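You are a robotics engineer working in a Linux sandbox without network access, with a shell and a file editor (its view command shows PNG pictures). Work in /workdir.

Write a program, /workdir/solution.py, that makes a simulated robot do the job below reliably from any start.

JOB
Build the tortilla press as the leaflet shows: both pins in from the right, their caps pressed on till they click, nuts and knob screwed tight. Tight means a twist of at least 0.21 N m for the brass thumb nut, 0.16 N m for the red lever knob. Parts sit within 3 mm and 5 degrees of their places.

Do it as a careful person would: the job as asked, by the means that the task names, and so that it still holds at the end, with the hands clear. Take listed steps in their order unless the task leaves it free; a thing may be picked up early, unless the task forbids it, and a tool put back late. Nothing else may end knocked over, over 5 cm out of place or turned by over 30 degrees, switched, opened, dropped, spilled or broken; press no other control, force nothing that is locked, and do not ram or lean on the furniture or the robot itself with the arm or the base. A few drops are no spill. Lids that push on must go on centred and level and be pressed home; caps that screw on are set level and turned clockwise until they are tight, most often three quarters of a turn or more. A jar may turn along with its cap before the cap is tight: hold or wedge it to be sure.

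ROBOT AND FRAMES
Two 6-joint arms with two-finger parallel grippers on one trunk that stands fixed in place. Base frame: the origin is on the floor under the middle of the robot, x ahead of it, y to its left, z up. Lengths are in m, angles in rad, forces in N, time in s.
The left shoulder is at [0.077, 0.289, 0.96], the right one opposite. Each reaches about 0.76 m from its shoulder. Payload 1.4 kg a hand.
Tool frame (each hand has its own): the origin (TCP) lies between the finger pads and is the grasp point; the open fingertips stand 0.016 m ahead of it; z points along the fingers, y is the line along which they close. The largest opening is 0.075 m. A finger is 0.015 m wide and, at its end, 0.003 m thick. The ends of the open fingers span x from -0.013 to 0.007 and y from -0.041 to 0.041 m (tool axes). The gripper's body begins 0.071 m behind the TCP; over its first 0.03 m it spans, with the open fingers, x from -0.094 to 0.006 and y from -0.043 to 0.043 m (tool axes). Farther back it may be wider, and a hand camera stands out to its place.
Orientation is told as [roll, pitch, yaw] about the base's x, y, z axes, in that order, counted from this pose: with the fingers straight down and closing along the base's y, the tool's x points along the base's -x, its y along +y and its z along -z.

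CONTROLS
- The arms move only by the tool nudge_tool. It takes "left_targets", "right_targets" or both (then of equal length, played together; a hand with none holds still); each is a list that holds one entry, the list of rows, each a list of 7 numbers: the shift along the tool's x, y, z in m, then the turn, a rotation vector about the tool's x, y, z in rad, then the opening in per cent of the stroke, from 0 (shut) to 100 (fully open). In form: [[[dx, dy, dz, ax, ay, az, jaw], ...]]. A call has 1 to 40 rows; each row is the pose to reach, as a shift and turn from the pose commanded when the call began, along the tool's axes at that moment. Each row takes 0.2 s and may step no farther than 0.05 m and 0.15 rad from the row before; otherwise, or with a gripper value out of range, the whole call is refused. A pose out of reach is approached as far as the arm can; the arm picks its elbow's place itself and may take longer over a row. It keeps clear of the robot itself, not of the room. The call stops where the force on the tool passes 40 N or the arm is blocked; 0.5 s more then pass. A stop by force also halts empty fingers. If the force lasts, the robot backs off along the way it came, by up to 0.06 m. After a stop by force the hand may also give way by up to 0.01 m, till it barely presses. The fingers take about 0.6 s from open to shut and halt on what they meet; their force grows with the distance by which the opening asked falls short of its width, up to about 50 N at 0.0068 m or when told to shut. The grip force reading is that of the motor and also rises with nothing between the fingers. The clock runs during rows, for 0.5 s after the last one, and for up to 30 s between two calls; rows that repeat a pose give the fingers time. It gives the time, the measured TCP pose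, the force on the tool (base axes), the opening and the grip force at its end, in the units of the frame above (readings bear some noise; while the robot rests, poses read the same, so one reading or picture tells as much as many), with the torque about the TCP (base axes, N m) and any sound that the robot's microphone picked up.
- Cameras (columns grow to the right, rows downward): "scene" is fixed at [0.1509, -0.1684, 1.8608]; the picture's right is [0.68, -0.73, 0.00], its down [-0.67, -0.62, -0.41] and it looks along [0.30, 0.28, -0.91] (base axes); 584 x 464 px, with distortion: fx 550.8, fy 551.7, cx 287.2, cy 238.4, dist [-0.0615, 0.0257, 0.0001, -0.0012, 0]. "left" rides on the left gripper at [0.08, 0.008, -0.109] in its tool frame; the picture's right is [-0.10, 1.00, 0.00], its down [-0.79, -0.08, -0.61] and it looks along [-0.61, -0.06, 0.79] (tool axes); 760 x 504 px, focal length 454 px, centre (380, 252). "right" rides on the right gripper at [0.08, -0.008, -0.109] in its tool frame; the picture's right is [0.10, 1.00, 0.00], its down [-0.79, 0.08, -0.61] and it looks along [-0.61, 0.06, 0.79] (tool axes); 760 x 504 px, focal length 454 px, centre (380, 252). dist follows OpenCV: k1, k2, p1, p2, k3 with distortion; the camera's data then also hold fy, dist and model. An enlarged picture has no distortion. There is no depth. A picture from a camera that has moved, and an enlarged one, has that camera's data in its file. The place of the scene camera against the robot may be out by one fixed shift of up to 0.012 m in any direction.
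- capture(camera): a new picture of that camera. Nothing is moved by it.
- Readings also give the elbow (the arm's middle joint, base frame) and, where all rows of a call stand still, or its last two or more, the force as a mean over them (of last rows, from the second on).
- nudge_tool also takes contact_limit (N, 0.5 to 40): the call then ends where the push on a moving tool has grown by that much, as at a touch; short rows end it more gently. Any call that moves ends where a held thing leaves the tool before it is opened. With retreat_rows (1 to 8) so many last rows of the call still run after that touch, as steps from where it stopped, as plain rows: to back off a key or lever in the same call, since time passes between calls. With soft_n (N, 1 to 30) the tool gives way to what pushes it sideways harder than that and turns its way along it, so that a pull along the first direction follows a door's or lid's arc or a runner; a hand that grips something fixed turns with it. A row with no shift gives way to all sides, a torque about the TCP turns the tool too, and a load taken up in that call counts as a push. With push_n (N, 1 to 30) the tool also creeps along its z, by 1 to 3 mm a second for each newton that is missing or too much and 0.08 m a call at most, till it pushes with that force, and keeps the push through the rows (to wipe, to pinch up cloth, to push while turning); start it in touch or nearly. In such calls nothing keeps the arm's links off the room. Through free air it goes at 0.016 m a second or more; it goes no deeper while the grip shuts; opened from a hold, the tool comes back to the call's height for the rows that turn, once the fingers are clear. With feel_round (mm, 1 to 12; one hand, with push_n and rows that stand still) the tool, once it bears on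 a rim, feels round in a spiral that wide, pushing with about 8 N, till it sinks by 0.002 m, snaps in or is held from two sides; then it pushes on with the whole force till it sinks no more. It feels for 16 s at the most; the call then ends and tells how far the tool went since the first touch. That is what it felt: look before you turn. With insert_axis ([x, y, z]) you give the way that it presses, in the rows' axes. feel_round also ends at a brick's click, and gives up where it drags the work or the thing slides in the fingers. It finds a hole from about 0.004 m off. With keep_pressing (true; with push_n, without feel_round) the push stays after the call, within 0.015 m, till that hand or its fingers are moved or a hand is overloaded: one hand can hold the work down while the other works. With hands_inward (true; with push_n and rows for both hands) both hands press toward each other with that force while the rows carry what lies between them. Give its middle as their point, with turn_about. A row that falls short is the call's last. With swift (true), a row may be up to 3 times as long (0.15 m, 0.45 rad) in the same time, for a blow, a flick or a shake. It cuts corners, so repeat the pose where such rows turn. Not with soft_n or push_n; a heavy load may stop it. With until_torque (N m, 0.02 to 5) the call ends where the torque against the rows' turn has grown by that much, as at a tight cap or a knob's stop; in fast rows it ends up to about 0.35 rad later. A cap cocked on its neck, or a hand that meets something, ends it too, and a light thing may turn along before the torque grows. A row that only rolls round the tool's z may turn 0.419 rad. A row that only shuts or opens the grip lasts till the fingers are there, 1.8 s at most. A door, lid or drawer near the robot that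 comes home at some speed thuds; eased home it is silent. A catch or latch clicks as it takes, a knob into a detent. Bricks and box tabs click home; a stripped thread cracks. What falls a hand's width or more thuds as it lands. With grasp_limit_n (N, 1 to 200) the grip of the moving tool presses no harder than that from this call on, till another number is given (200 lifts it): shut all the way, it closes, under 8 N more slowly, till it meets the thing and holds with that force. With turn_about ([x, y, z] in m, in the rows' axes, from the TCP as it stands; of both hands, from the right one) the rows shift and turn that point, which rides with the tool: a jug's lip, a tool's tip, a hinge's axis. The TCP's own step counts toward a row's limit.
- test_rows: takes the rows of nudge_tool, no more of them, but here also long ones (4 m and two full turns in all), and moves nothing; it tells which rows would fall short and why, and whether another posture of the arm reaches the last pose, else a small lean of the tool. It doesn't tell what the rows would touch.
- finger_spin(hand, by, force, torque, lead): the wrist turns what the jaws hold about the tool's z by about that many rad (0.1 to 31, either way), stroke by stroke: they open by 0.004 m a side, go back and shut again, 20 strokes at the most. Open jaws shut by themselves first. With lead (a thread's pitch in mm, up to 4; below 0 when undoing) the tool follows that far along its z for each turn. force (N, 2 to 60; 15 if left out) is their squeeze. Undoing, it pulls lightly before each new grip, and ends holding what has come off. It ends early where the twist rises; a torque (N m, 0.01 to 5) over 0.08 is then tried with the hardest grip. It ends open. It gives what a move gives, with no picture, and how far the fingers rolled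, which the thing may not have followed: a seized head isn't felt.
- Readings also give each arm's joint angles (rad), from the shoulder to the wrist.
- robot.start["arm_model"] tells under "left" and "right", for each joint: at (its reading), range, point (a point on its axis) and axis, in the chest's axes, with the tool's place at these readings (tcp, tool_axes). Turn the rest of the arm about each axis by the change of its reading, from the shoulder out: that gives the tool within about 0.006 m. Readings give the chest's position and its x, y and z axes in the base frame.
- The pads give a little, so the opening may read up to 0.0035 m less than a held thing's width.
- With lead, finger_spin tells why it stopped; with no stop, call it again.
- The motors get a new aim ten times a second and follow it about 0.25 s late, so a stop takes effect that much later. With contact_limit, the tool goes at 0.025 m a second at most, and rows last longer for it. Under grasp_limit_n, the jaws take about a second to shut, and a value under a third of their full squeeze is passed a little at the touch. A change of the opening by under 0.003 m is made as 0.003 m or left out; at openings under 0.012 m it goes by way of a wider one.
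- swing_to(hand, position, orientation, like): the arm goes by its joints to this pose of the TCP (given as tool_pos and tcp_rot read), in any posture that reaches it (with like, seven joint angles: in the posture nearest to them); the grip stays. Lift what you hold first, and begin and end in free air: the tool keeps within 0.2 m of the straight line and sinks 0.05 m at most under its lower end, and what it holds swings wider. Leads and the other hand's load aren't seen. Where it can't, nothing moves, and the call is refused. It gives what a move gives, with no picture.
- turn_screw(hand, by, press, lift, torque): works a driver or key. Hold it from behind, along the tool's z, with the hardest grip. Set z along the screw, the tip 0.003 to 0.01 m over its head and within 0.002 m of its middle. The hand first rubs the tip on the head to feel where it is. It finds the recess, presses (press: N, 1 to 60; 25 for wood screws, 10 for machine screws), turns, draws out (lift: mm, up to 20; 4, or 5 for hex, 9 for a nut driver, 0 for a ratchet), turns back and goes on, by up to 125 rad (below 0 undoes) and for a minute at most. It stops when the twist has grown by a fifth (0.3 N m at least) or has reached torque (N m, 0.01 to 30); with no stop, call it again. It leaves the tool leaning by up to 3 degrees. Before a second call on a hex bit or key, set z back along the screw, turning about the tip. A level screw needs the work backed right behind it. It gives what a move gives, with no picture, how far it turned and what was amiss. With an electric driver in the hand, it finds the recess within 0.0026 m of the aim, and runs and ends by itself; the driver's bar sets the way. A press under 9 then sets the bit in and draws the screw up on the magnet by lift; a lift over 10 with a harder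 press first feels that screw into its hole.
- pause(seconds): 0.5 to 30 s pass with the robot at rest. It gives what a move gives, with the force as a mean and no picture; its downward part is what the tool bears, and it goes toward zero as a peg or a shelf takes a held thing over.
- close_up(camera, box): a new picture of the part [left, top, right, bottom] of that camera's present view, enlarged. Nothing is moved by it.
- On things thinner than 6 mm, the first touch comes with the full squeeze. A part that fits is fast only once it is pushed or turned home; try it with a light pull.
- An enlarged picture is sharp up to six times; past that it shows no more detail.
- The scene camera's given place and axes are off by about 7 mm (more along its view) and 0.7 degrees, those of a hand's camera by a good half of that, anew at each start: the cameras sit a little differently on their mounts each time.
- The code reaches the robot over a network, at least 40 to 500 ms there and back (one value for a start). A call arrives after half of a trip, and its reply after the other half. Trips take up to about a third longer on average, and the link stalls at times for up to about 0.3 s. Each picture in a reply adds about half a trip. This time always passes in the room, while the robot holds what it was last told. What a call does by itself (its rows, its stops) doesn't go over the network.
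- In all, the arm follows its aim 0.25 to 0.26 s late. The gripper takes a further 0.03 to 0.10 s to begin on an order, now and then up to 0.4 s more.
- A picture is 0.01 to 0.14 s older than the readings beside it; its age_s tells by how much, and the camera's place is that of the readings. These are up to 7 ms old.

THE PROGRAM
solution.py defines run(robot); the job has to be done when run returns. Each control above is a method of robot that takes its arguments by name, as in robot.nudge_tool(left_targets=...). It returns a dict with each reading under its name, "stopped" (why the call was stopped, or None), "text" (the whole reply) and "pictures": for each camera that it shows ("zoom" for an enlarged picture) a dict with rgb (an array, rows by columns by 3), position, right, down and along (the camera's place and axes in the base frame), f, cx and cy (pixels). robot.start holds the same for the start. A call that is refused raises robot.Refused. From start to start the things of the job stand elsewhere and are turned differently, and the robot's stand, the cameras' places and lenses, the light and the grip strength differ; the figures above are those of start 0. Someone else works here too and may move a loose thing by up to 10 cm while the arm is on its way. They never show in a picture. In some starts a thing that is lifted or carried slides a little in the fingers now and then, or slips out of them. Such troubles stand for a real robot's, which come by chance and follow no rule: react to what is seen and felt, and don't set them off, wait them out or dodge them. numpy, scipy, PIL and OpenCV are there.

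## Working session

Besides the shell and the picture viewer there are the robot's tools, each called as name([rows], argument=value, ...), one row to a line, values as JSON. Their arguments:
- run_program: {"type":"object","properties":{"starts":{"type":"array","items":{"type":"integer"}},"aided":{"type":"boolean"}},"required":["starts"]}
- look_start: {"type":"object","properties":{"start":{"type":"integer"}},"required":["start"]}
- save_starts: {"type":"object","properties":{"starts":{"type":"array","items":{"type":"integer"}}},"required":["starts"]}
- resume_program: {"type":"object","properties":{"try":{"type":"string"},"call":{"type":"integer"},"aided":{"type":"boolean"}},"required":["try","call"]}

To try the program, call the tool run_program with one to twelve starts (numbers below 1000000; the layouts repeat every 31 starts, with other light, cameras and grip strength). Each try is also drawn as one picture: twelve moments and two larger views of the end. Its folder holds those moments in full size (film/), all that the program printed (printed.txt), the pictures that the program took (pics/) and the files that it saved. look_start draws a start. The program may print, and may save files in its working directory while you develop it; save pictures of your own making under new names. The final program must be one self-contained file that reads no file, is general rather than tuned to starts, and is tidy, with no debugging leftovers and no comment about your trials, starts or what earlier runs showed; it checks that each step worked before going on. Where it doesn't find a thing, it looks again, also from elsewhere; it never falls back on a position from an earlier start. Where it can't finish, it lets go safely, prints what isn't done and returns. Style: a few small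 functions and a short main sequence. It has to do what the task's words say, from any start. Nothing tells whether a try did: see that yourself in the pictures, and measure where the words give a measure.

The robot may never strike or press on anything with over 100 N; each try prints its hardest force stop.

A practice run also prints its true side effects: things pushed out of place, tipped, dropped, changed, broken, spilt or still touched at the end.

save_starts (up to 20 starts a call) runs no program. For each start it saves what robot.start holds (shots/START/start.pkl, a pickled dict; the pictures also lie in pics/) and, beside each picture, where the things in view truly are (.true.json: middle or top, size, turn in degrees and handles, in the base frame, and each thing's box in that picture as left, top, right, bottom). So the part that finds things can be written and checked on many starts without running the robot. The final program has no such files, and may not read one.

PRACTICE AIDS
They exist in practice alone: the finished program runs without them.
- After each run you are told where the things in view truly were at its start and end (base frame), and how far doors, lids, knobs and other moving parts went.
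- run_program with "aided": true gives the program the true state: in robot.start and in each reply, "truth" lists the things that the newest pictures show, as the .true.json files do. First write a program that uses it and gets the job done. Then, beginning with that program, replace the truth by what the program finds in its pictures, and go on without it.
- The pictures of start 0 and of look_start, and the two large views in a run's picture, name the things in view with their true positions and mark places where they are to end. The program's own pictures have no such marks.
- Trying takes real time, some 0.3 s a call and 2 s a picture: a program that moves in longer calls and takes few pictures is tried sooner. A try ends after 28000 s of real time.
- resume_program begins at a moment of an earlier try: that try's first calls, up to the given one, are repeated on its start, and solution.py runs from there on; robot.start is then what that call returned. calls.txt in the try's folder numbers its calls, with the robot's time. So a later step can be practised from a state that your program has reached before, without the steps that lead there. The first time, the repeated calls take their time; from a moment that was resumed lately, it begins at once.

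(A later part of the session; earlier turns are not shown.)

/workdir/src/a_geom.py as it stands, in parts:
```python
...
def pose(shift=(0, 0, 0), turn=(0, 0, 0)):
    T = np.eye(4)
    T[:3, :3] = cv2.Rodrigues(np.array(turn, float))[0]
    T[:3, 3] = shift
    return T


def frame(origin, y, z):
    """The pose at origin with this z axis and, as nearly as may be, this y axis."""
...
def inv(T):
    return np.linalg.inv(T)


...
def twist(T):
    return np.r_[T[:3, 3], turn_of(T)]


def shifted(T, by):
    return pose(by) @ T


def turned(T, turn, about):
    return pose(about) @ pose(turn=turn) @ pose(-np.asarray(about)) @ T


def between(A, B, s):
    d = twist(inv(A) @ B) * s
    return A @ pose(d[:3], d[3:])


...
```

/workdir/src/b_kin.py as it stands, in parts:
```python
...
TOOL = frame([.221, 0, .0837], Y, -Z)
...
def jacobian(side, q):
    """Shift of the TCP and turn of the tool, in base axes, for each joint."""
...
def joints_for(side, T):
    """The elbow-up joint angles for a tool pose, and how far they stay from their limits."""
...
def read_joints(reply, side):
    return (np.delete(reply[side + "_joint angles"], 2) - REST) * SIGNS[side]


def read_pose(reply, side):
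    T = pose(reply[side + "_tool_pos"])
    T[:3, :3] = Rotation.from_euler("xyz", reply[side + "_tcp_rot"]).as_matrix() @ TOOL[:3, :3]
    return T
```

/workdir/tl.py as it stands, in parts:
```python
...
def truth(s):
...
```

```bash
cd /workdir; for f in lib.py mont.py tl.py pmodels.py params.json exp_collect.py off1.py off4.py; do echo "=== $f"; cat $f; done
```

```text
=== lib.py
import glob
for _f in sorted(glob.glob('/workdir/src/*.py')):
    exec(compile(open(_f).read(),_f,'exec'))
np.set_printoptions(precision=4,suppress=True,linewidth=170)
=== mont.py
import sys
from PIL import Image
def mont(files,cols,out='/tmp/m.png',scale=1.0):
    ims=[Image.open(f).convert('RGB') if isinstance(f,str) else Image.fromarray(f) for f in files]
    w=max(i.width for i in ims);h=max(i.height for i in ims)
    rows=(len(ims)+cols-1)//cols
    W=Image.new('RGB',(w*cols,h*rows))
    for k,i in enumerate(ims): W.paste(i,(w*(k%cols),h*(k//cols)))
    if scale!=1: W=W.resize((int(W.width*scale),int(W.height*scale)),Image.LANCZOS)
    W.save(out)
if __name__=='__main__':
    mont(sys.argv[3:],int(sys.argv[1]),scale=float(sys.argv[2]))
=== tl.py
import pickle,json,sys
import numpy as np
def truth(s):
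    out={}
    for c in ['scene','left','right']:
        t=json.load(open(f'shots/{s}/pics/000_{c}.true.json'))
        for x in t['things']:
            key=(x['name'],tuple(x['centre']))
            out[key]=x
    return list(out.values())
=== pmodels.py
from lib import *
P0=dict(
 b_x0=-120,b_x1=120,b_w=85,b_h=28,b_bev=2,k_x0=92,k_x1=123,k_y=61,k_h=52,k_bev=.5,hole_x=108,hole_z=40,hole_r=4.5,w_x0=118,w_h=42,st_x=-100,st_y=65,st_r=4,st_h=64,c_x=10,c_r=70,
 p_x0=-90,p_x1=72,p_w=80,p_h=24,p_bev=2,pb_x=82,pb_z=12,pb_r=12,pb_w=60,pb_hr=4.5,r_x0=-85,r_x1=55,r_w=18,r_h=40,r_bev=2,d_x0=5,d_x1=35,d_r=4,d_h=52,
 bl_l=27,bl_w=18,bl_h=22,bl_bev=.5,bl_hx=15,bl_hr=4.5,
 f_l=20,f_w=85,f_h=12,f_bev=.5,f_hy=65,f_hr=4.7,fc_l=17,fc_y0=16,fc_y1=32,fc_h=93,fc_hz=76,fc_hr=4.5,fs_x0=-8,fs_x1=8,fs_h=62,
 l_x0=10,l_x1=250,l_w=15,l_h=13,l_bev=2,l_r=13,l_hr=4.5,ls_x=235,ls_r=4,ls_h=27,
 pin_r=4,head_r=9.5,head_l=16,lp=185,sp=75,cap_r=9,cap_l=22,cap_bev=1.5,
 nk_x1=76,nk_z0=2,nk_h=20,pin_c=3,pin_r2=2.4,cap_c=3,cap_r2=5.5,cap_hr=4,st_c=1,st_r2=3,d_c=1.5,d_r2=2.5,kn_c=2,kn_c2=7,kn_r2=9,head_bev=1,n_r0=9,n_h0=8,n_r=14,n_h=20,n_hr=4,kn_r0=10,kn_h0=18,kn_r=17,kn_h=43,kn_bev=5)
def models(p,step=4.):
    globals().update(p)
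    M={}
    M['base']=Shape([((b_x0,-b_w,0),(b_x1,b_w,b_h),b_bev),((k_x0,k_y,b_h-1),(k_x1,b_w,k_h),k_bev),((k_x0,-b_w,b_h-1),(k_x1,-k_y,k_h),k_bev),((w_x0,-k_y-1,b_h-1),(k_x1,k_y+1,w_h),k_bev)],
        [(2,(st_x,s*st_y,b_h-1),st_h-st_c-b_h+1,st_r,0) for s in(-1,1)],
        [(1,(hole_x,y,hole_z),hole_r,f) for y,f in((b_w,1),(-b_w,-1),(k_y,-1),(-k_y,1))]+[(2,(c_x,0,b_h),c_r,1)]+[(2,(st_x,s*st_y,st_h),st_r2,1) for s in(-1,1)],step)
    M['plate']=Shape([((p_x0,-p_w,0),(p_x1,p_w,p_h),p_bev),((r_x0,-r_w,p_h-3),(r_x1,r_w,r_h),r_bev),((p_x1-3,-pb_w,nk_z0),(nk_x1,pb_w,nk_h),.3)],
        [(1,(pb_x,-pb_w,pb_z),2*pb_w,pb_r,.3)]+[(2,(x,0,r_h-1),d_h-d_c-r_h+1,d_r,0) for x in(d_x0,d_x1)],
        [(1,(pb_x,s*pb_w,pb_z),pb_hr,s) for s in(-1,1)]+[(2,(x,0,d_h),d_r2,1) for x in(d_x0,d_x1)],step)
    M['block']=Shape([((-bl_l,-bl_w,0),(bl_l,bl_w,bl_h),bl_bev)],[],[(2,(s*bl_hx,0,bl_h),bl_hr,1) for s in(-1,1)],step)
    M['fork']=Shape([((-f_l,-f_w,0),(f_l,f_w,f_h),f_bev),((-fc_l,fc_y0,f_h-1),(fc_l,fc_y1,fc_h),f_bev),((-fc_l,-fc_y1,f_h-1),(fc_l,-fc_y0,fc_h),f_bev),((fs_x0,-fc_y0-1,f_h-1),(fs_x1,fc_y0+1,fs_h),f_bev)],[],
        [(2,(0,s*f_hy,f_h),f_hr,1) for s in(-1,1)]+[(1,(0,y,fc_hz),fc_hr,f) for y,f in((fc_y1,1),(-fc_y1,-1),(fc_y0,-1),(-fc_y0,1))],step)
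    M['lever']=Shape([((l_x0,-l_w,-l_h),(l_x1,l_w,l_h),l_bev)],[(1,(0,-l_w,0),2*l_w,l_r,.3),(2,(ls_x,0,l_h-1),ls_h-st_c-l_h+1,ls_r,0)],[(1,(0,s*l_w,0),l_hr,s) for s in(-1,1)]+[(2,(ls_x,0,ls_h),st_r2,1)],step)
    for n,L in(('long',lp),('short',sp)):
        M[n]=Shape([],[(1,(0,-head_l,0),head_l,head_r,head_bev),(1,(0,-1,0),L+1-pin_c,pin_r,0)],[(1,(0,L,0),pin_r2,1)],step)
    M['cap']=Shape([],[(1,(0,0,0),cap_l-cap_c,cap_r,0)],[(1,(0,cap_l,0),cap_r2,1),(1,(0,0,0),cap_hr,-1)],step)
    M['nut']=Shape([],[(2,(0,0,0),n_h0+1,n_r0,.3),(2,(0,0,n_h0),n_h-n_h0,n_r,.3)],[(2,(0,0,n_h),n_hr,1)],step)
    M['knob']=Shape([],[(2,(0,0,0),kn_h0+1,kn_r0,.3),(2,(0,0,kn_h0),kn_h-kn_h0,kn_r,(kn_c,kn_bev))],[(2,(0,0,0),4,-1)],step)
    return M
NAMES={'press base':'base','pressing plate':'plate','pressure block':'block','lever fork':'fork','press lever':'lever','long pin':'long','short pin':'short','red pin cap':'cap','brass thumb nut':'nut','red lever knob':'knob'}
def from_truth(t,M):
    n=NAMES[t['name']];S=M[n]
    c=(S.skin.min(0)+S.skin.max(0))/2
    yaw=t['yaw']*DEG;tilt=t['tilt']*DEG
    if n in('base','plate','block','fork','lever'): R=pose(turn=Z*(yaw+np.pi/2))
    elif n in('long','short'): R=pose(turn=Z*yaw)
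    elif n=='cap': R=pose(turn=Z*(yaw-np.pi))
    elif n=='nut': R=pose()
    else: R=pose(turn=Z*yaw)@pose(turn=Y*85*DEG)
    return n,pose(t['centre'])@R@pose(-c)
def campose(c):
    C=np.eye(4);C[:3,:3]=np.c_[c['right'],c['down'],c['along']];C[:3,3]=c['position']
    U,_,V=np.linalg.svd(C[:3,:3]);C[:3,:3]=U@V
    return C
def proj(c,C,P):
    p=place(inv(C),P);return p[:,:2]/p[:,2:]*c['f']+[c['cx'],c['cy']]
def visible(C,things,i):
    S,T=things[i]
    at,al,keep=S.outline(place(inv(T),C[:3,3]))
    W=place(T,at);hid=np.zeros(len(W),bool)
    for S2,T2 in things: hid|=S2.hides(place(inv(T2),W),place(inv(T2),C[:3,3]))
    return W[~hid],al[~hid]@T[:3,:3].T,keep[~hid]
def overlay(c,C,things,scale=1):
    im=cv2.resize(c['rgb'],None,fx=scale,fy=scale,interpolation=cv2.INTER_CUBIC)
    for i in range(len(things)):
        W,_,_=visible(C,things,i)
        for u in (proj(c,C,W)+.5)*scale-.5:
            if np.all(abs(u)<5000): cv2.circle(im,(int(u[0]*16),int(u[1]*16)),16,(0,255,0),-1,cv2.LINE_AA,4)
    return im
=== params.json
{"b_x0": -118.91839421611351, "b_x1": 124.7847475387512, "b_w": 85, "b_h": 30.398603439271348, "b_bev": 2, "k_x0": 96.16942545646752, "k_x1": 127.8562124000398, "k_y": 62.02058861260386, "k_h": 53.9732954223006, "k_bev": 0.5, "hole_x": 108, "hole_z": 42.13369999081701, "hole_r": 4.582430713606623, "w_x0": 120.3924366168196, "w_h": 41.818705411024496, "st_x": -97.10847732973922, "st_y": 68.0939343664879, "st_r": 3.9001589061930346, "st_h": 64.24915906500048, "c_x": 12.98642775648503, "c_r": 70.06562642984541, "p_x0": -92.50692958004112, "p_x1": 67.08063295578363, "p_w": 80, "p_h": 22.019705756274536, "p_bev": 1.5, "pb_x": 82, "pb_z": 12.173881198035167, "pb_r": 11.480698640896255, "pb_w": 61.110927220963326, "pb_hr": 4.404306332738625, "r_x0": -88.14783629445309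, "r_x1": 52.4254300683424, "r_w": 20.00156742536504, "r_h": 39.828020125745645, "r_bev": 1.5, "d_x0": -0.91228041819132, "d_x1": 27.105533477057396, "d_r": 3.8490218359083346, "d_h": 52.265698331832404, "bl_l": 27, "bl_w": 18.053802057640656, "bl_h": 21.676779001342826, "bl_bev": 0.5, "bl_hx": 14.013956609126186, "bl_hr": 4.734544616547566, "f_l": 19.93604125101656, "f_w": 85, "f_h": 11.947662843100497, "f_bev": 0.5, "f_hy": 67.97754808434176, "f_hr": 4.746517840449076, "fc_l": 17.799849309757896, "fc_y0": 15.752707959661766, "fc_y1": 30.04503614187164, "fc_h": 93.16207756183323, "fc_hz": 75.52597801719233, "fc_hr": 4.58332141802925, "fs_x0": 4.722555510491925, "fs_x1": 17.82105064244388, "fs_h": 61.76669813979387, "l_x0": 7.806436090796041, "l_x1": 249.64205147144364, "l_w": 14.76945762513327, "l_h": 12.08294562782509, "l_bev": 1.5, "l_r": 12.87944957325456, "l_hr": 4.4634306861876345, "ls_x": 228.50442092637954, "ls_r": 2.9729700258902545, "ls_h": 26.26385381748876, "pin_r": 3.819709089015732, "head_r": 9.290711555739893, "head_l": 15.727505940432016, "lp": 184.71242422819412, "sp": 74.44070881784593, "cap_r": 9.017254115887456, "cap_l": 22.082901098674657, "cap_bev": 1.4716992363763128, "nk_x1": 74.979496304567, "nk_z0": 2.670326238297115, "nk_h": 20.733301177789016, "pin_c": 2.609550639673459, "pin_r2": 2.3009783318465966, "cap_c": 2.980014454185239, "cap_r2": 5.93690398145603, "cap_hr": 4.184524850036945, "st_c": 0.6916011579338628, "st_r2": 3.0399927885093216, "d_c": 1.1129228335623342, "d_r2": 2.7904091610191304, "kn_c": 5.095025978963806, "kn_c2": 7, "kn_r2": 9, "head_bev": 0.5738398575080288, "n_r0": 8.91509321572688, "n_h0": 8.011431452340776, "n_r": 13.779871155088447, "n_h": 20.183773132188623, "n_hr": 4.218843891460882, "kn_r0": 10.006845425013982, "kn_h0":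 15.766791627077758, "kn_r": 17.000960813390613, "kn_h": 41.015705215077304, "kn_bev": 7.406025164368298}=== exp_collect.py
import pickle
def things_of(t,T):
    if isinstance(t,dict):
        if 'name' in t: T[(t['name'],tuple(t['centre']))]=t
        else:
            for v in t.values(): things_of(v,T)
    elif isinstance(t,list):
        for v in t: things_of(v,T)
    return T
def run(robot):
    s=robot.start; T=things_of(s['truth'],{})
    base=np.array([t['centre'] for t in T.values() if t['name']=='press base'][0])
    rng=np.random.default_rng(int(base[0]*1000))
    cmd={}; log=[]; last={}
    def swing(side,P):
        e=Rotation.from_matrix(P[:3,:3]@TOOL[:3,:3].T).as_euler('xyz')
        r=robot.swing_to(hand=side,position=list(P[:3,3]),orientation=list(e)); cmd[side]=P
        print('swing',side,(twist(inv(P)@read_pose(r,side))*1000).round(1)); return r
    def go(side,P,jaw):
        qa,qb=joints_for(side,cmd[side])[0],joints_for(side,P)[0]
        for n in range(2,38):
            path=[tool_pose(side,qa+(qb-qa)*k/n) for k in range(n+1)]
            d=np.array([twist(inv(a)@b) for a,b in zip(path,path[1:])])
            if np.linalg.norm(d[:,:3],axis=1).max()<.04 and np.linalg.norm(d[:,3:],axis=1).max()<.13: break
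        rows=[list(twist(inv(cmd[side])@p))+[jaw] for p in path[1:]+[P]]
        r=robot.nudge_tool(**{side+'_targets':[rows]}); cmd[side]=P
        print('go',side,n,r['stopped'],(twist(inv(P)@read_pose(r,side))*1000).round(1),r[side+'_contact_force'],r['time']); return r
    def clear(side,P):
        pts=place(P,[[0,0,.016],[.08,0,-.109],[-.094,.04,-.07],[-.094,-.04,-.07]])
        return pts[:,2].min()>.865 and pts[:,0].max()<base[0]+.17 and pts[:,0].min()>.19
    park={sd:pose([.27,.52*g,.97])@frame([0,0,0],Y,-Z) for sd,g in(('left',1),('right',-1))}
    for sd in SIDES: swing(sd,park[sd])
    for side,g in(('left',1),('right',-1)):
        n=0
        while n<26:
            aim=base+[rng.uniform(-.12,.12),g*rng.uniform(-.08,.3),0]
            az=np.arctan2(*(aim-SHOULDER[side])[1::-1])
            R=pose(turn=Z*az)@pose(turn=[rng.uniform(-.5,.5),-rng.uniform(-.2,.9),0])@pose(turn=Z*rng.uniform(-1.8,1.8))@frame([0,0,0],Y,-Z)
            look=R[:3,:3]@unit(np.array([-.3,0,.95]))
            P=pose(aim-look*rng.uniform(.2,.38)-R[:3,:3]@[.08,0,-.109])@R
            q,room=joints_for(side,P)
            if room<.15 or not clear(side,P): continue
            qa=joints_for(side,cmd[side])[0]
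            if not all(clear(side,tool_pose(side,qa+(q-qa)*k/10)) for k in range(1,10)): continue
            n+=1
            r=go(side,P,[100,100,60,30,0][n%5])
            c=robot.capture(camera=side)
            log.append(dict(side=side,cmd=P,q0=qa,reply={k:v for k,v in r.items() if k not in('truth','text','pictures')},pic=c['pictures'][side]))
        swing(side,park[side])
    pickle.dump((list(T.values()),log),open('log.pkl','wb'))
=== off1.py
from pmodels import *
import pickle,sys
def finger_boxes(g):
    g=g*500
    B=[]
    for s in(-1,1):
        for z0,z1,x0,t in((-4,16,-14,6),(-24,-4,-28,12),(-44,-24,-48,20),(-71,-44,-94,28)):
            B.append(((x0,min(s*(g-1),s*(g+t)),z0),(8,max(s*(g-1),s*(g+t)),z1),0))
    B.append(((-94,-50,-101),(7,50,-68),0))
    return Shape(B,step=50)
MOUNT={'left':None,'right':None}
def samples(pic,C,things,occ):
    out=[]
    for i,(S,T) in enumerate(things):
        at,al,keep=S.outline(place(inv(T),C[:3,3]))
        W=place(T,at);p=place(inv(C),W);u=pic.project(p)
        ok=pic.inside(u)&(p[:,2]>.03)
        W,p,u,al,keep=W[ok],p[ok],u[ok],al[ok],keep[ok]
        hid=np.zeros(len(W),bool)
        for S2,T2 in things+occ: hid|=S2.hides(place(inv(T2),W),place(inv(T2),C[:3,3]))
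        W,p,u,al,keep=W[~hid],p[~hid],u[~hid],al[~hid],keep[~hid]
        t=pic.project(p+al@T[:3,:3].T@C[:3,:3]*1e-4)-u
        ok=np.linalg.norm(t,axis=1)>.25e-4*pic.f/p[:,2]
        t=unit(t)
        out.append((np.full(ok.sum(),i),keep[ok],W[ok],p[ok],u[ok],(t[:,::-1]*[1,-1])[ok]))
    return [np.concatenate(c) for c in zip(*out)]
def pixjac(pic,C,W,p,about):
    # d pixel / d world twist (shift, turn about 'about') of the point
    D=np.zeros((len(p),2,3));D[:,0,0]=D[:,1,1]=1;D[:,:,2]=-p[:,:2]/p[:,2:]
    D=D*(pic.f/p[:,2])[:,None,None]@C[:3,:3].T
    return np.concatenate([D,np.cross((W-about)[:,None],D)],axis=2)
def bump(T,d,about): return shifted(turned(T,d[3:],about),d[:3])
def fitcam(pic,C,things,occf,sig,rng):
    about=C[:3,3].copy()
    for rep in range(2):
        i,keep,W,p,u,n=samples(pic,C,things,occf(C))
        if len(i)<30: return C,0
        sel=rng.permutation(len(i))[:400]
        J=-pixjac(pic,C,W[sel],p[sel],about)
        pop=rng.normal(size=(3000,6))*sig
        for blur in ((12,8,6,6,4,4,2,2) if rep==0 else (4,4,2,2,2)):
            sc=pic.edge_score(u[sel]+np.einsum('nij,kj->kni',J,pop),n[sel],blur).mean(1)
            el=pop[np.argsort(-sc)[:40]]
            cov=np.cov(el.T)*.4+np.diag((sig*.02)**2)
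            pop=np.r_[el,el[rng.integers(0,40,800)]+rng.multivariate_normal(np.zeros(6),cov,800)]
        C=bump(C,el[0],about);sig=sig*.25
    for width in(2,1.5,1,1):
        i,keep,W,p,u,n=samples(pic,C,things,occf(C))
        off,wt=pic.edges_near(u,n,5)
        J=-np.einsum('ni,nij->nj',n,pixjac(pic,C,W,p,about));d=np.zeros(6)
        for it in range(6):
            r,w=softly_match(off,wt,J@d,width)
            d=np.linalg.solve((J.T*w)@J+np.eye(6)*1e2,(J.T*w)@r)
        C=bump(C,d,about)
    return C,w.mean()
if __name__=='__main__':
    M=models(P0);rng=np.random.default_rng(0);res={}
    for s in (4,13,1):
        T,log=pickle.load(open(f'runs/005_start{s}/log.pkl','rb'))
        parts=[from_truth(t,M) for t in T if t['name'] in NAMES]
        things=[(M[n],P) for n,P in parts]
        Cs=[]
        for e in log:
            pic=Picture(e['pic']);mount=inv(read_pose(e['reply'],e['side']))@pic.told
            H=finger_boxes(e['reply'][e['side']+'_grip_width'])
            C,q=fitcam(pic,pic.told,things,lambda C:[(H,C@inv(mount))],np.array([.008]*3+[.05]*3),rng)
            Cs.append((C,q))
        print(s,[round(q,2) for C,q in Cs])
        res[s]=(parts,Cs)
    pickle.dump(res,open('/tmp/off1.pkl','wb'))
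=== off4.py
from off1 import *
from scipy.optimize import least_squares
out,MT=pickle.load(open('off3.pkl','rb'))
def gravity(side,q):
    ch=links(side,q);tau=np.zeros(6)
    ms=[(1,1.2,[.02,0,.13]),(2,.9,[.14,0,.31]),(3,.45,[.28,0,.29]),(4,.4,[.265,0,.24]),(5,.7,[.265,0,.17])]
    for j in range(6):
        a=ch[j][:3,:3]@AXES[j];p=place(ch[j],POINTS[j])
        for l,m,c in ms:
            if l>=j: tau[j]+=a@np.cross(place(ch[l],c)-p,[0,0,-9.81*m])
    return tau
for key,(qs,Cs,q0) in out.items():
    side=key[1];G=np.array([gravity(side,q) for q in qs]);sg=np.sign(qs-q0)
    def resid(x,mode):
        Mo=MT[side]@pose(x[6:9],x[9:12]);R=[]
        for q,C,g,s_ in zip(qs,Cs,G,sg):
            dq=x[:6].copy()
            if mode>0: dq+=x[12:18]*g
            if mode>1: dq+=x[18:24]*np.tanh(g/.05)*[0,0,0,1,1,1]+x[24:30]*s_
            A=pose(x[30:33],[0,0,x[33]])@tool_pose(side,q+dq)@Mo
            far=pose([0,-.05,.25])
            A=A@far;B=C@far
            R.append(np.r_[B[:3,3]-A[:3,3],turn_of(B@inv(A))])
        return np.array(R)
    for mode in(0,1,2):
        f=least_squares(lambda x:np.r_[(resid(x,mode)/([.001]*3+[.005]*3)).ravel(),x[6:9]/.004,x[9:12]/.01,x[:6]/.1,x[12:30]/.03,x[30:33]/.001,x[33]/.005],np.zeros(34),loss='soft_l1')
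        r=resid(f.x,mode)
        print(key,mode,'mad mm,mrad',(np.median(abs(r),0)*1480).round(1),'max',(abs(r).max(0)*1000).round(0))
        if mode<2: print('    off',(f.x[:6]*1000).round(0),'mount',(f.x[6:12]*1000).round(1),'flex',(f.x[12:18]*1000).round(1))
    print('    lash',(f.x[18:24]*1000).round(1),'dir',(f.x[24:30]*1000).round(1))
```

View /workdir/start0/pics/000_scene.png

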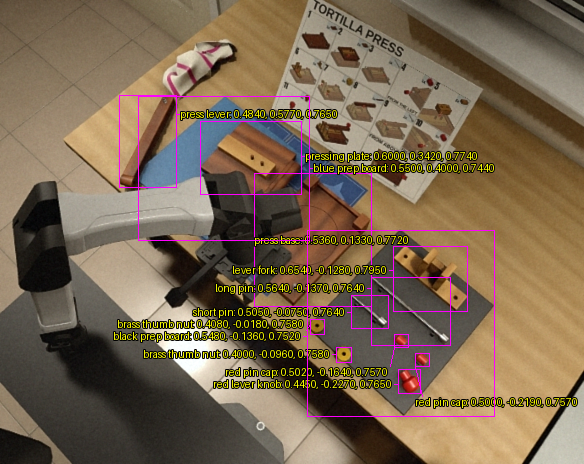

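```bash
cd /workdir; cat > /tmp/lay.py <<'E'
from tl import *
for s in range(16):
    T=truth(s)
    print('---',s)
    for t in sorted(T,key=lambda t:t['name']):
        if t['name'] in ('press base','pressing plate','pressure block','lever fork','press lever','long pin','short pin','red pin cap','brass thumb nut','red lever knob'):
            print(f"{t['name'].split()[-1][:5]}{'L' if 'long' in t['name'] else ''}({t['centre'][0]:.2f},{t['centre'][1]:.2f},{t['centre'][2]:.3f}|{t['yaw']:.0f},{t['tilt']:.0f})",end=' ')
    print()
E
PYTHONPATH=. python /tmp/lay.py; ls runs; ls runs/005_start4 runs/005_start4/pics | head -30
```

```text
--- 0
nut(0.41,-0.02,0.758|40,0) nut(0.40,-0.10,0.758|113,0) fork(0.65,-0.13,0.795|-92,0) pinL(0.56,-0.14,0.764|-2,90) base(0.54,0.13,0.772|-91,0) lever(0.48,0.58,0.765|-65,4) plate(0.60,0.34,0.774|-174,0) block(0.44,0.38,0.759|-153,0) knob(0.45,-0.23,0.765|-106,95) cap(0.50,-0.16,0.757|178,90) cap(0.50,-0.22,0.757|178,90) pin(0.51,-0.07,0.764|-2,90) 
--- 1
nut(0.29,0.02,0.750|159,0) nut(0.36,-0.07,0.758|118,0) fork(0.56,-0.17,0.795|-90,0) pinL(0.47,-0.18,0.764|0,90) base(0.46,0.06,0.772|89,0) lever(0.43,0.45,0.768|-89,0) plate(0.46,0.27,0.774|-90,0) block(0.31,0.33,0.759|-172,0) knob(0.33,-0.23,0.765|103,95) cap(0.40,-0.21,0.757|180,90) cap(0.40,-0.27,0.757|180,90) pin(0.41,-0.12,0.764|0,90) 
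--- 2
nut(0.45,-0.09,0.750|-56,0) nut(0.45,-0.25,0.758|135,0) fork(0.68,-0.20,0.795|-105,0) pinL(0.57,-0.24,0.764|-1,90) base(0.56,0.03,0.772|-91,0) lever(0.55,0.40,0.768|-97,0) plate(0.58,0.25,0.774|-97,0) block(0.43,0.16,0.757|173,14) knob(0.46,-0.33,0.765|-85,95) cap(0.51,-0.27,0.757|179,90) cap(0.51,-0.33,0.757|179,90) pin(0.51,-0.18,0.764|-1,90) 
--- 3
nut(0.31,-0.08,0.758|32,0) nut(0.36,-0.19,0.758|-21,0) fork(0.56,-0.17,0.795|-90,0) pinL(0.47,-0.18,0.764|0,90) base(0.46,0.07,0.772|-97,0) lever(0.51,0.51,0.765|-104,7) plate(0.44,0.27,0.774|-88,0) block(0.30,0.29,0.759|123,0) knob(0.32,-0.24,0.765|167,95) cap(0.40,-0.21,0.757|180,90) cap(0.40,-0.27,0.757|180,90) pin(0.41,-0.12,0.764|0,90) 
--- 4
nut(0.31,-0.03,0.758|-144,0) nut(0.33,-0.09,0.758|-147,0) fork(0.59,-0.12,0.795|-90,0) pinL(0.47,-0.13,0.764|0,90) base(0.45,0.12,0.772|-94,0) lever(0.45,0.49,0.768|-91,0) plate(0.49,0.35,0.774|-91,0) block(0.34,0.36,0.759|8,0) knob(0.33,-0.20,0.765|45,95) cap(0.40,-0.16,0.757|180,90) cap(0.40,-0.21,0.757|180,90) pin(0.41,-0.07,0.764|0,90) 
--- 5
nut(0.33,0.07,0.758|-100,0) nut(0.31,0.00,0.758|87,0) fork(0.56,-0.02,0.795|-90,0) pinL(0.47,-0.03,0.764|0,90) base(0.42,0.22,0.772|-86,0) lever(0.42,0.60,0.768|-78,0) plate(0.49,0.45,0.774|-84,0) block(0.30,0.43,0.759|6,0) knob(0.32,-0.08,0.765|-178,95) cap(0.40,-0.06,0.757|180,90) cap(0.40,-0.12,0.757|180,90) pin(0.41,0.03,0.764|0,90) 
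--- 6
nut(0.42,0.03,0.758|77,0) nut(0.45,-0.03,0.758|-117,0) fork(0.66,-0.07,0.795|-90,0) pinL(0.56,-0.08,0.764|0,90) base(0.53,0.17,0.772|-91,0) lever(0.55,0.54,0.768|-88,0) plate(0.60,0.40,0.774|-88,0) block(0.39,0.33,0.756|-169,14) knob(0.44,-0.13,0.765|-158,95) cap(0.50,-0.11,0.757|180,90) cap(0.50,-0.17,0.757|180,90) pin(0.51,-0.02,0.764|0,90) 
--- 7
nut(0.51,0.01,0.750|-97,0) nut(0.41,-0.11,0.758|-55,0) fork(0.67,-0.10,0.795|-72,0) pinL(0.56,-0.13,0.764|0,90) base(0.56,0.13,0.772|-90,0) lever(0.54,0.49,0.768|-92,0) plate(0.55,0.34,0.774|-171,0) block(0.41,0.36,0.759|101,0) knob(0.41,-0.24,0.765|177,95) cap(0.50,-0.16,0.757|180,90) cap(0.50,-0.21,0.757|180,90) pin(0.51,-0.07,0.764|0,90) 
--- 8
nut(0.34,0.05,0.750|42,0) nut(0.33,-0.07,0.750|135,0) fork(0.60,-0.07,0.795|-90,0) pinL(0.52,-0.08,0.764|0,90) base(0.52,0.18,0.772|95,0) lever(0.50,0.55,0.768|-91,0) plate(0.54,0.41,0.774|-91,0) block(0.35,0.34,0.759|-104,0) knob(0.37,-0.17,0.765|178,95) cap(0.45,-0.11,0.757|180,90) cap(0.45,-0.17,0.757|180,90) pin(0.46,-0.02,0.764|0,90) 
--- 9
nut(0.34,0.04,0.750|-104,0) nut(0.36,-0.11,0.758|-169,0) fork(0.59,-0.06,0.795|96,0) pinL(0.52,-0.13,0.764|0,90) base(0.51,0.16,0.772|-90,0) lever(0.50,0.52,0.768|-89,0) plate(0.54,0.38,0.774|-89,0) block(0.39,0.39,0.759|174,0) knob(0.37,-0.17,0.765|36,95) cap(0.45,-0.16,0.757|180,90) cap(0.45,-0.21,0.757|180,90) pin(0.46,-0.07,0.764|0,90) 
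--- 10
nut(0.31,0.06,0.750|-174,0) nut(0.28,-0.07,0.758|-163,0) fork(0.50,-0.02,0.795|-111,0) pinL(0.41,-0.08,0.764|0,90) base(0.42,0.20,0.772|-87,0) lever(0.39,0.57,0.768|100,0) plate(0.42,0.40,0.774|-92,0) block(0.28,0.43,0.759|-15,0) knob(0.28,-0.19,0.765|-78,95) cap(0.35,-0.11,0.757|180,90) cap(0.35,-0.17,0.757|180,90) pin(0.35,-0.02,0.764|0,90) 
--- 11
nut(0.33,0.01,0.753|94,90) nut(0.37,-0.07,0.758|-15,0) fork(0.57,-0.01,0.795|-78,0) pinL(0.52,-0.08,0.764|0,90) base(0.49,0.19,0.772|-89,0) lever(0.47,0.61,0.764|-97,10) plate(0.55,0.41,0.774|-92,0) block(0.40,0.43,0.759|38,0) knob(0.40,-0.13,0.765|4,95) cap(0.45,-0.11,0.757|180,90) cap(0.45,-0.17,0.757|180,90) pin(0.46,-0.02,0.764|0,90) 
--- 12
nut(0.33,-0.09,0.750|-132,0) nut(0.30,-0.16,0.758|-111,0) fork(0.51,-0.22,0.795|-90,0) pinL(0.41,-0.23,0.764|0,90) base(0.40,0.04,0.772|-90,0) lever(0.39,0.42,0.768|-100,0) plate(0.45,0.28,0.774|-91,0) block(0.27,0.25,0.759|-83,0) knob(0.26,-0.33,0.765|118,95) cap(0.35,-0.26,0.757|180,90) cap(0.35,-0.32,0.757|180,90) pin(0.35,-0.17,0.764|0,90) 
--- 13
nut(0.41,-0.02,0.758|95,0) nut(0.37,-0.10,0.758|-55,0) fork(0.60,-0.12,0.795|-87,0) pinL(0.52,-0.14,0.764|3,90) base(0.51,0.15,0.772|-93,0) lever(0.45,0.52,0.768|-66,0) plate(0.54,0.36,0.774|-89,0) block(0.36,0.38,0.759|-59,0) knob(0.40,-0.24,0.765|105,95) cap(0.46,-0.17,0.757|-177,90) cap(0.46,-0.22,0.757|-177,90) pin(0.45,-0.08,0.764|3,90) 
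--- 14
nut(0.26,-0.00,0.758|-178,0) nut(0.25,-0.09,0.758|36,0) fork(0.51,-0.12,0.795|-90,0) pinL(0.42,-0.13,0.764|0,90) base(0.42,0.12,0.772|-88,0) lever(0.40,0.49,0.768|-90,0) plate(0.44,0.35,0.774|-90,0) block(0.26,0.26,0.758|-118,16) knob(0.27,-0.22,0.765|-157,95) cap(0.36,-0.16,0.757|180,90) cap(0.36,-0.21,0.757|180,90) pin(0.36,-0.07,0.764|0,90) 
--- 15
nut(0.35,-0.11,0.758|70,0) nut(0.39,-0.21,0.758|-90,0) fork(0.63,-0.22,0.795|-179,0) pinL(0.52,-0.23,0.764|0,90) base(0.49,0.02,0.772|-88,0) lever(0.47,0.48,0.766|169,3) plate(0.55,0.25,0.774|-89,0) block(0.40,0.22,0.759|1,0) knob(0.37,-0.33,0.765|148,95) cap(0.45,-0.26,0.757|180,90) cap(0.45,-0.32,0.757|180,90) pin(0.46,-0.17,0.764|0,90) 
002_start2
003_start0
004_start10
004_start15
004_start3
004_start4
005_start1
005_start13
005_start4
006_start12
006_start8
runs/005_start4:
calls.txt
film
film.png
log.pkl
pics
printed.txt
solution.py

runs/005_start4/pics:
000_left.json
000_left.png
000_right.json
000_right.png
000_scene.json
000_scene.png
005_left.json
005_left.png
008_left.json
008_left.png
010_left.json
010_left.png
013_left.json
013_left.png
015_left.json
015_left.png
017_left.json
017_left.png
020_left.json
020_left.png
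```

```bash
cd /workdir; cat > exp_press.py <<'E'
import pickle
def things_of(t,T):
    if isinstance(t,dict):
        if 'name' in t: T[(t['name'],tuple(t['centre']))]=t
        else:
            for v in t.values(): things_of(v,T)
    elif isinstance(t,list):
        for v in t: things_of(v,T)
    return T
def run(robot):
    s=robot.start; T=things_of(s['truth'],{})
    base=np.array([t['centre'] for t in T.values() if t['name']=='press base'][0])
    cmd={}; log=[]; side='left'
    def rec(tag,r):
        log.append((tag,cmd[side].copy(),{k:v for k,v in r.items() if k not in('truth','pictures')}))
        return r
    def swing(P):
        e=Rotation.from_matrix(P[:3,:3]@TOOL[:3,:3].T).as_euler('xyz')
        r=robot.swing_to(hand=side,position=list(P[:3,3]),orientation=list(e)); cmd[side]=P
        return rec('swing',r)
    def go(tag,P,n=1,jaw=0,**kw):
        rows=[list(twist(inv(cmd[side])@between(cmd[side],P,(k+1)/n)))+[jaw] for k in range(n)]
        r=robot.nudge_tool(**{side+'_targets':[rows]},**kw); cmd[side]=P
        return rec(tag,r)
    def truth(tag):
        c=robot.capture(camera='scene')
        log.append((tag,None,[t for t in things_of(c['truth'],{}).values() if t['name']=='press base']))
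    down=frame([0,0,0],Y,-Z)
    P=pose([base[0]-.03,base[1],.86])@down
    swing(P); go('shut',P,4)
    P=pose([base[0]-.03,base[1],.795])@down
    go('near',P,4)
    for k in range(1,12):
        r=go('press',shifted(P,-Z*.003*k))
        if r['stopped'] or r['left_contact_force'][2]>28: break
    Q=cmd[side]
    rec('pause',robot.pause(seconds=3))
    for d in (X,-X,Y,-Y):
        go('side',shifted(Q,d*.006),2)
    go('mid',Q,2)
    for k in range(1,7): go('spin',turned(Q,Z*.01*k,Q[:3,3]))
    go('up',shifted(P,Z*.02),4)
    go('limit',shifted(P,-Z*.04),6,contact_limit=6)
    go('still',cmd[side],2)
    go('rel',shifted(cmd[side],Z*.03),3)
    swing(pose([base[0]-.03,base[1],.88])@down)
    P=pose([base[0]-.03,base[1],.88])@down
    for d in (X,Y,Z):
        for k in (1,2,3,4,3,2,1,0): go('step',shifted(P,d*.0005*k))
    truth('t0')
    P=pose([base[0]+.05,base[1],.88])@down
    go('over',P,4)
    P=pose([base[0]+.05,base[1]+.035,.797])@down
    go('over',P,6)
    P=pose([base[0]+.097,base[1]+.035,.797])@down
    go('over',P,3)
    for k in range(1,14):
        r=go('push',shifted(P,Y*.003*k))
        if r['stopped']: break
    truth('t1')
    go('up',shifted(P,Z*.08),6)
    pickle.dump(log,open('log.pkl','wb'))
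E
cat src/a_geom.py src/b_kin.py exp_press.py > solution.py
```

```text
(no output)
```

run_program(starts=[14,4], aided=true)

```text
start 14: the program ran to its end; ended at 84 s after 72 calls; force stops 0; side effects: none; picture: runs/007_start14/film.png
truly, at the start (base frame, m): press base middle [0.416, 0.125, 0.772], turned -88.0 degrees; pressing plate middle [0.443, 0.355, 0.774], turned -90.0 degrees; pressure block middle [0.258, 0.256, 0.758], turned -118.0 degrees; lever fork middle [0.509, -0.118, 0.795], turned -90.0 degrees; press lever middle [0.4, 0.495, 0.768], turned -90.0 degrees; long pin middle [0.419, -0.129, 0.764], turned 0.0 degrees; short pin middle [0.359, -0.069, 0.764], turned 0.0 degrees; red pin cap middle [0.358, -0.158, 0.757], turned 180.0 degrees; red pin cap middle [0.358, -0.213, 0.757], turned 180.0 degrees; brass thumb nut middle [0.263, -0.004, 0.758], turned -178.0 degrees; brass thumb nut middle [0.253, -0.091, 0.758], turned 36.0 degrees; red lever knob middle [0.267, -0.217, 0.765], turned -157.0 degrees; black prep board middle [0.404, -0.128, 0.752], turned -90.0 degrees; blue prep board middle [0.4, 0.4, 0.744], turned -90.0 degrees
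truly, at the end (base frame, m): press base middle [0.417, 0.125, 0.772], turned -87.0 degrees; pressing plate middle [0.443, 0.355, 0.774], turned -90.0 degrees; pressure block middle [0.258, 0.256, 0.758], turned -118.0 degrees; lever fork middle [0.509, -0.118, 0.795], turned -90.0 degrees; press lever middle [0.4, 0.495, 0.768], turned -90.0 degrees; long pin middle [0.419, -0.129, 0.764], turned 0.0 degrees; short pin middle [0.359, -0.069, 0.764], turned 0.0 degrees; red pin cap middle [0.358, -0.158, 0.757], turned 180.0 degrees; red pin cap middle [0.358, -0.213, 0.757], turned 180.0 degrees; brass thumb nut middle [0.263, -0.004, 0.758], turned -178.0 degrees; brass thumb nut middle [0.253, -0.091, 0.758], turned 36.0 degrees; red lever knob middle [0.267, -0.217, 0.765], turned -157.0 degrees; press leaflet middle [0.708, 0.044, 0.873], turned -98.0 degrees; black prep board middle [0.404, -0.128, 0.752], turned -90.0 degrees; blue prep board middle [0.4, 0.4, 0.744], turned -90.0 degrees

start 4: the program ran to its end; ended at 76 s after 74 calls; force stops 0; side effects: none; picture: runs/007_start4/film.png
truly, at the start (base frame, m): press base middle [0.449, 0.118, 0.772], turned -94.0 degrees; pressing plate middle [0.494, 0.352, 0.774], turned -91.0 degrees; pressure block middle [0.336, 0.36, 0.759], turned 8.0 degrees; lever fork middle [0.587, -0.125, 0.795], turned -90.0 degrees; press lever middle [0.454, 0.493, 0.768], turned -91.0 degrees; long pin middle [0.465, -0.131, 0.764], turned 0.0 degrees; short pin middle [0.405, -0.071, 0.764], turned 0.0 degrees; red pin cap middle [0.404, -0.16, 0.757], turned 180.0 degrees; red pin cap middle [0.404, -0.215, 0.757], turned 180.0 degrees; brass thumb nut middle [0.306, -0.034,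 0.758], turned -144.0 degrees; brass thumb nut middle [0.331, -0.094, 0.758], turned -147.0 degrees; red lever knob middle [0.327, -0.205, 0.765], turned 45.0 degrees; blue prep board middle [0.451, 0.398, 0.744], turned -91.0 degrees; black prep board middle [0.45, -0.13, 0.752], turned -90.0 degrees
truly, at the end (base frame, m): press base middle [0.449, 0.118, 0.772], turned -94.0 degrees; pressing plate middle [0.494, 0.352, 0.774], turned -91.0 degrees; pressure block middle [0.336, 0.36, 0.759], turned 8.0 degrees; lever fork middle [0.587, -0.125, 0.795], turned -90.0 degrees; press lever middle [0.454, 0.493, 0.768], turned -91.0 degrees; long pin middle [0.465, -0.131, 0.764], turned 0.0 degrees; short pin middle [0.405, -0.071, 0.764], turned 0.0 degrees; red pin cap middle [0.404, -0.16, 0.757], turned 180.0 degrees; red pin cap middle [0.404, -0.215, 0.757], turned 180.0 degrees; brass thumb nut middle [0.306, -0.034, 0.758], turned -144.0 degrees; brass thumb nut middle [0.331, -0.094, 0.758], turned -147.0 degrees; red lever knob middle [0.327, -0.205, 0.765], turned 45.0 degrees; press leaflet middle [0.749, 0.159, 0.873], turned -95.0 degrees; blue prep board middle [0.451, 0.398, 0.744], turned -91.0 degrees; black prep board middle [0.45, -0.13, 0.752], turned -90.0 degrees
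```

```bash
cd /workdir; cat > /tmp/an.py <<'E'
from lib import *
import pickle
for s in (14,):
    log=pickle.load(open(f'runs/007_start{s}/log.pkl','rb'))
    A=[];B=[]
    for tag,cmd,r in log:
        if cmd is None: print(tag,r); continue
        q=read_joints(r,'left');qc=joints_for('left',cmd)[0]
        w=np.r_[r['left_contact_force'],r['left_wrist_torque']]
        tau=jacobian('left',q).T@w
        P=read_pose(r,'left')
        print(f"{tag:6s} t{r['time']:.1f} c{(cmd[:3,3]*1000).round(1)} d{((P[:3,3]-cmd[:3,3])*1000).round(1)} dq{((q-qc)*1000).round(0)} F{w[:3]} M{w[3:]} tau{tau.round(2)}",r['stopped'] or '')
    print(log[20][2]['text'])
    print([r['text'] for t,c,r in log if t=='limit'])
E
PYTHONPATH=. python /tmp/an.py | sed 's/  */ /g; s/\[ /[/g; s/\. / /g; s/\.\]/]/g'
```

```text
Traceback (most recent call last):
  File "/tmp/an.py", line 1, in <module>
    from lib import *
  File "/workdir/lib.py", line 3, in <module>
    exec(compile(open(_f).read(),_f,'exec'))
    ~~~~^^^^^^^^^^^^^^^^^^^^^^^^^^^^^^^^^^^^
  File "/workdir/src/a_geom.py", line 1, in <module>
    import cv2
ModuleNotFoundError: No module named 'cv2'
```

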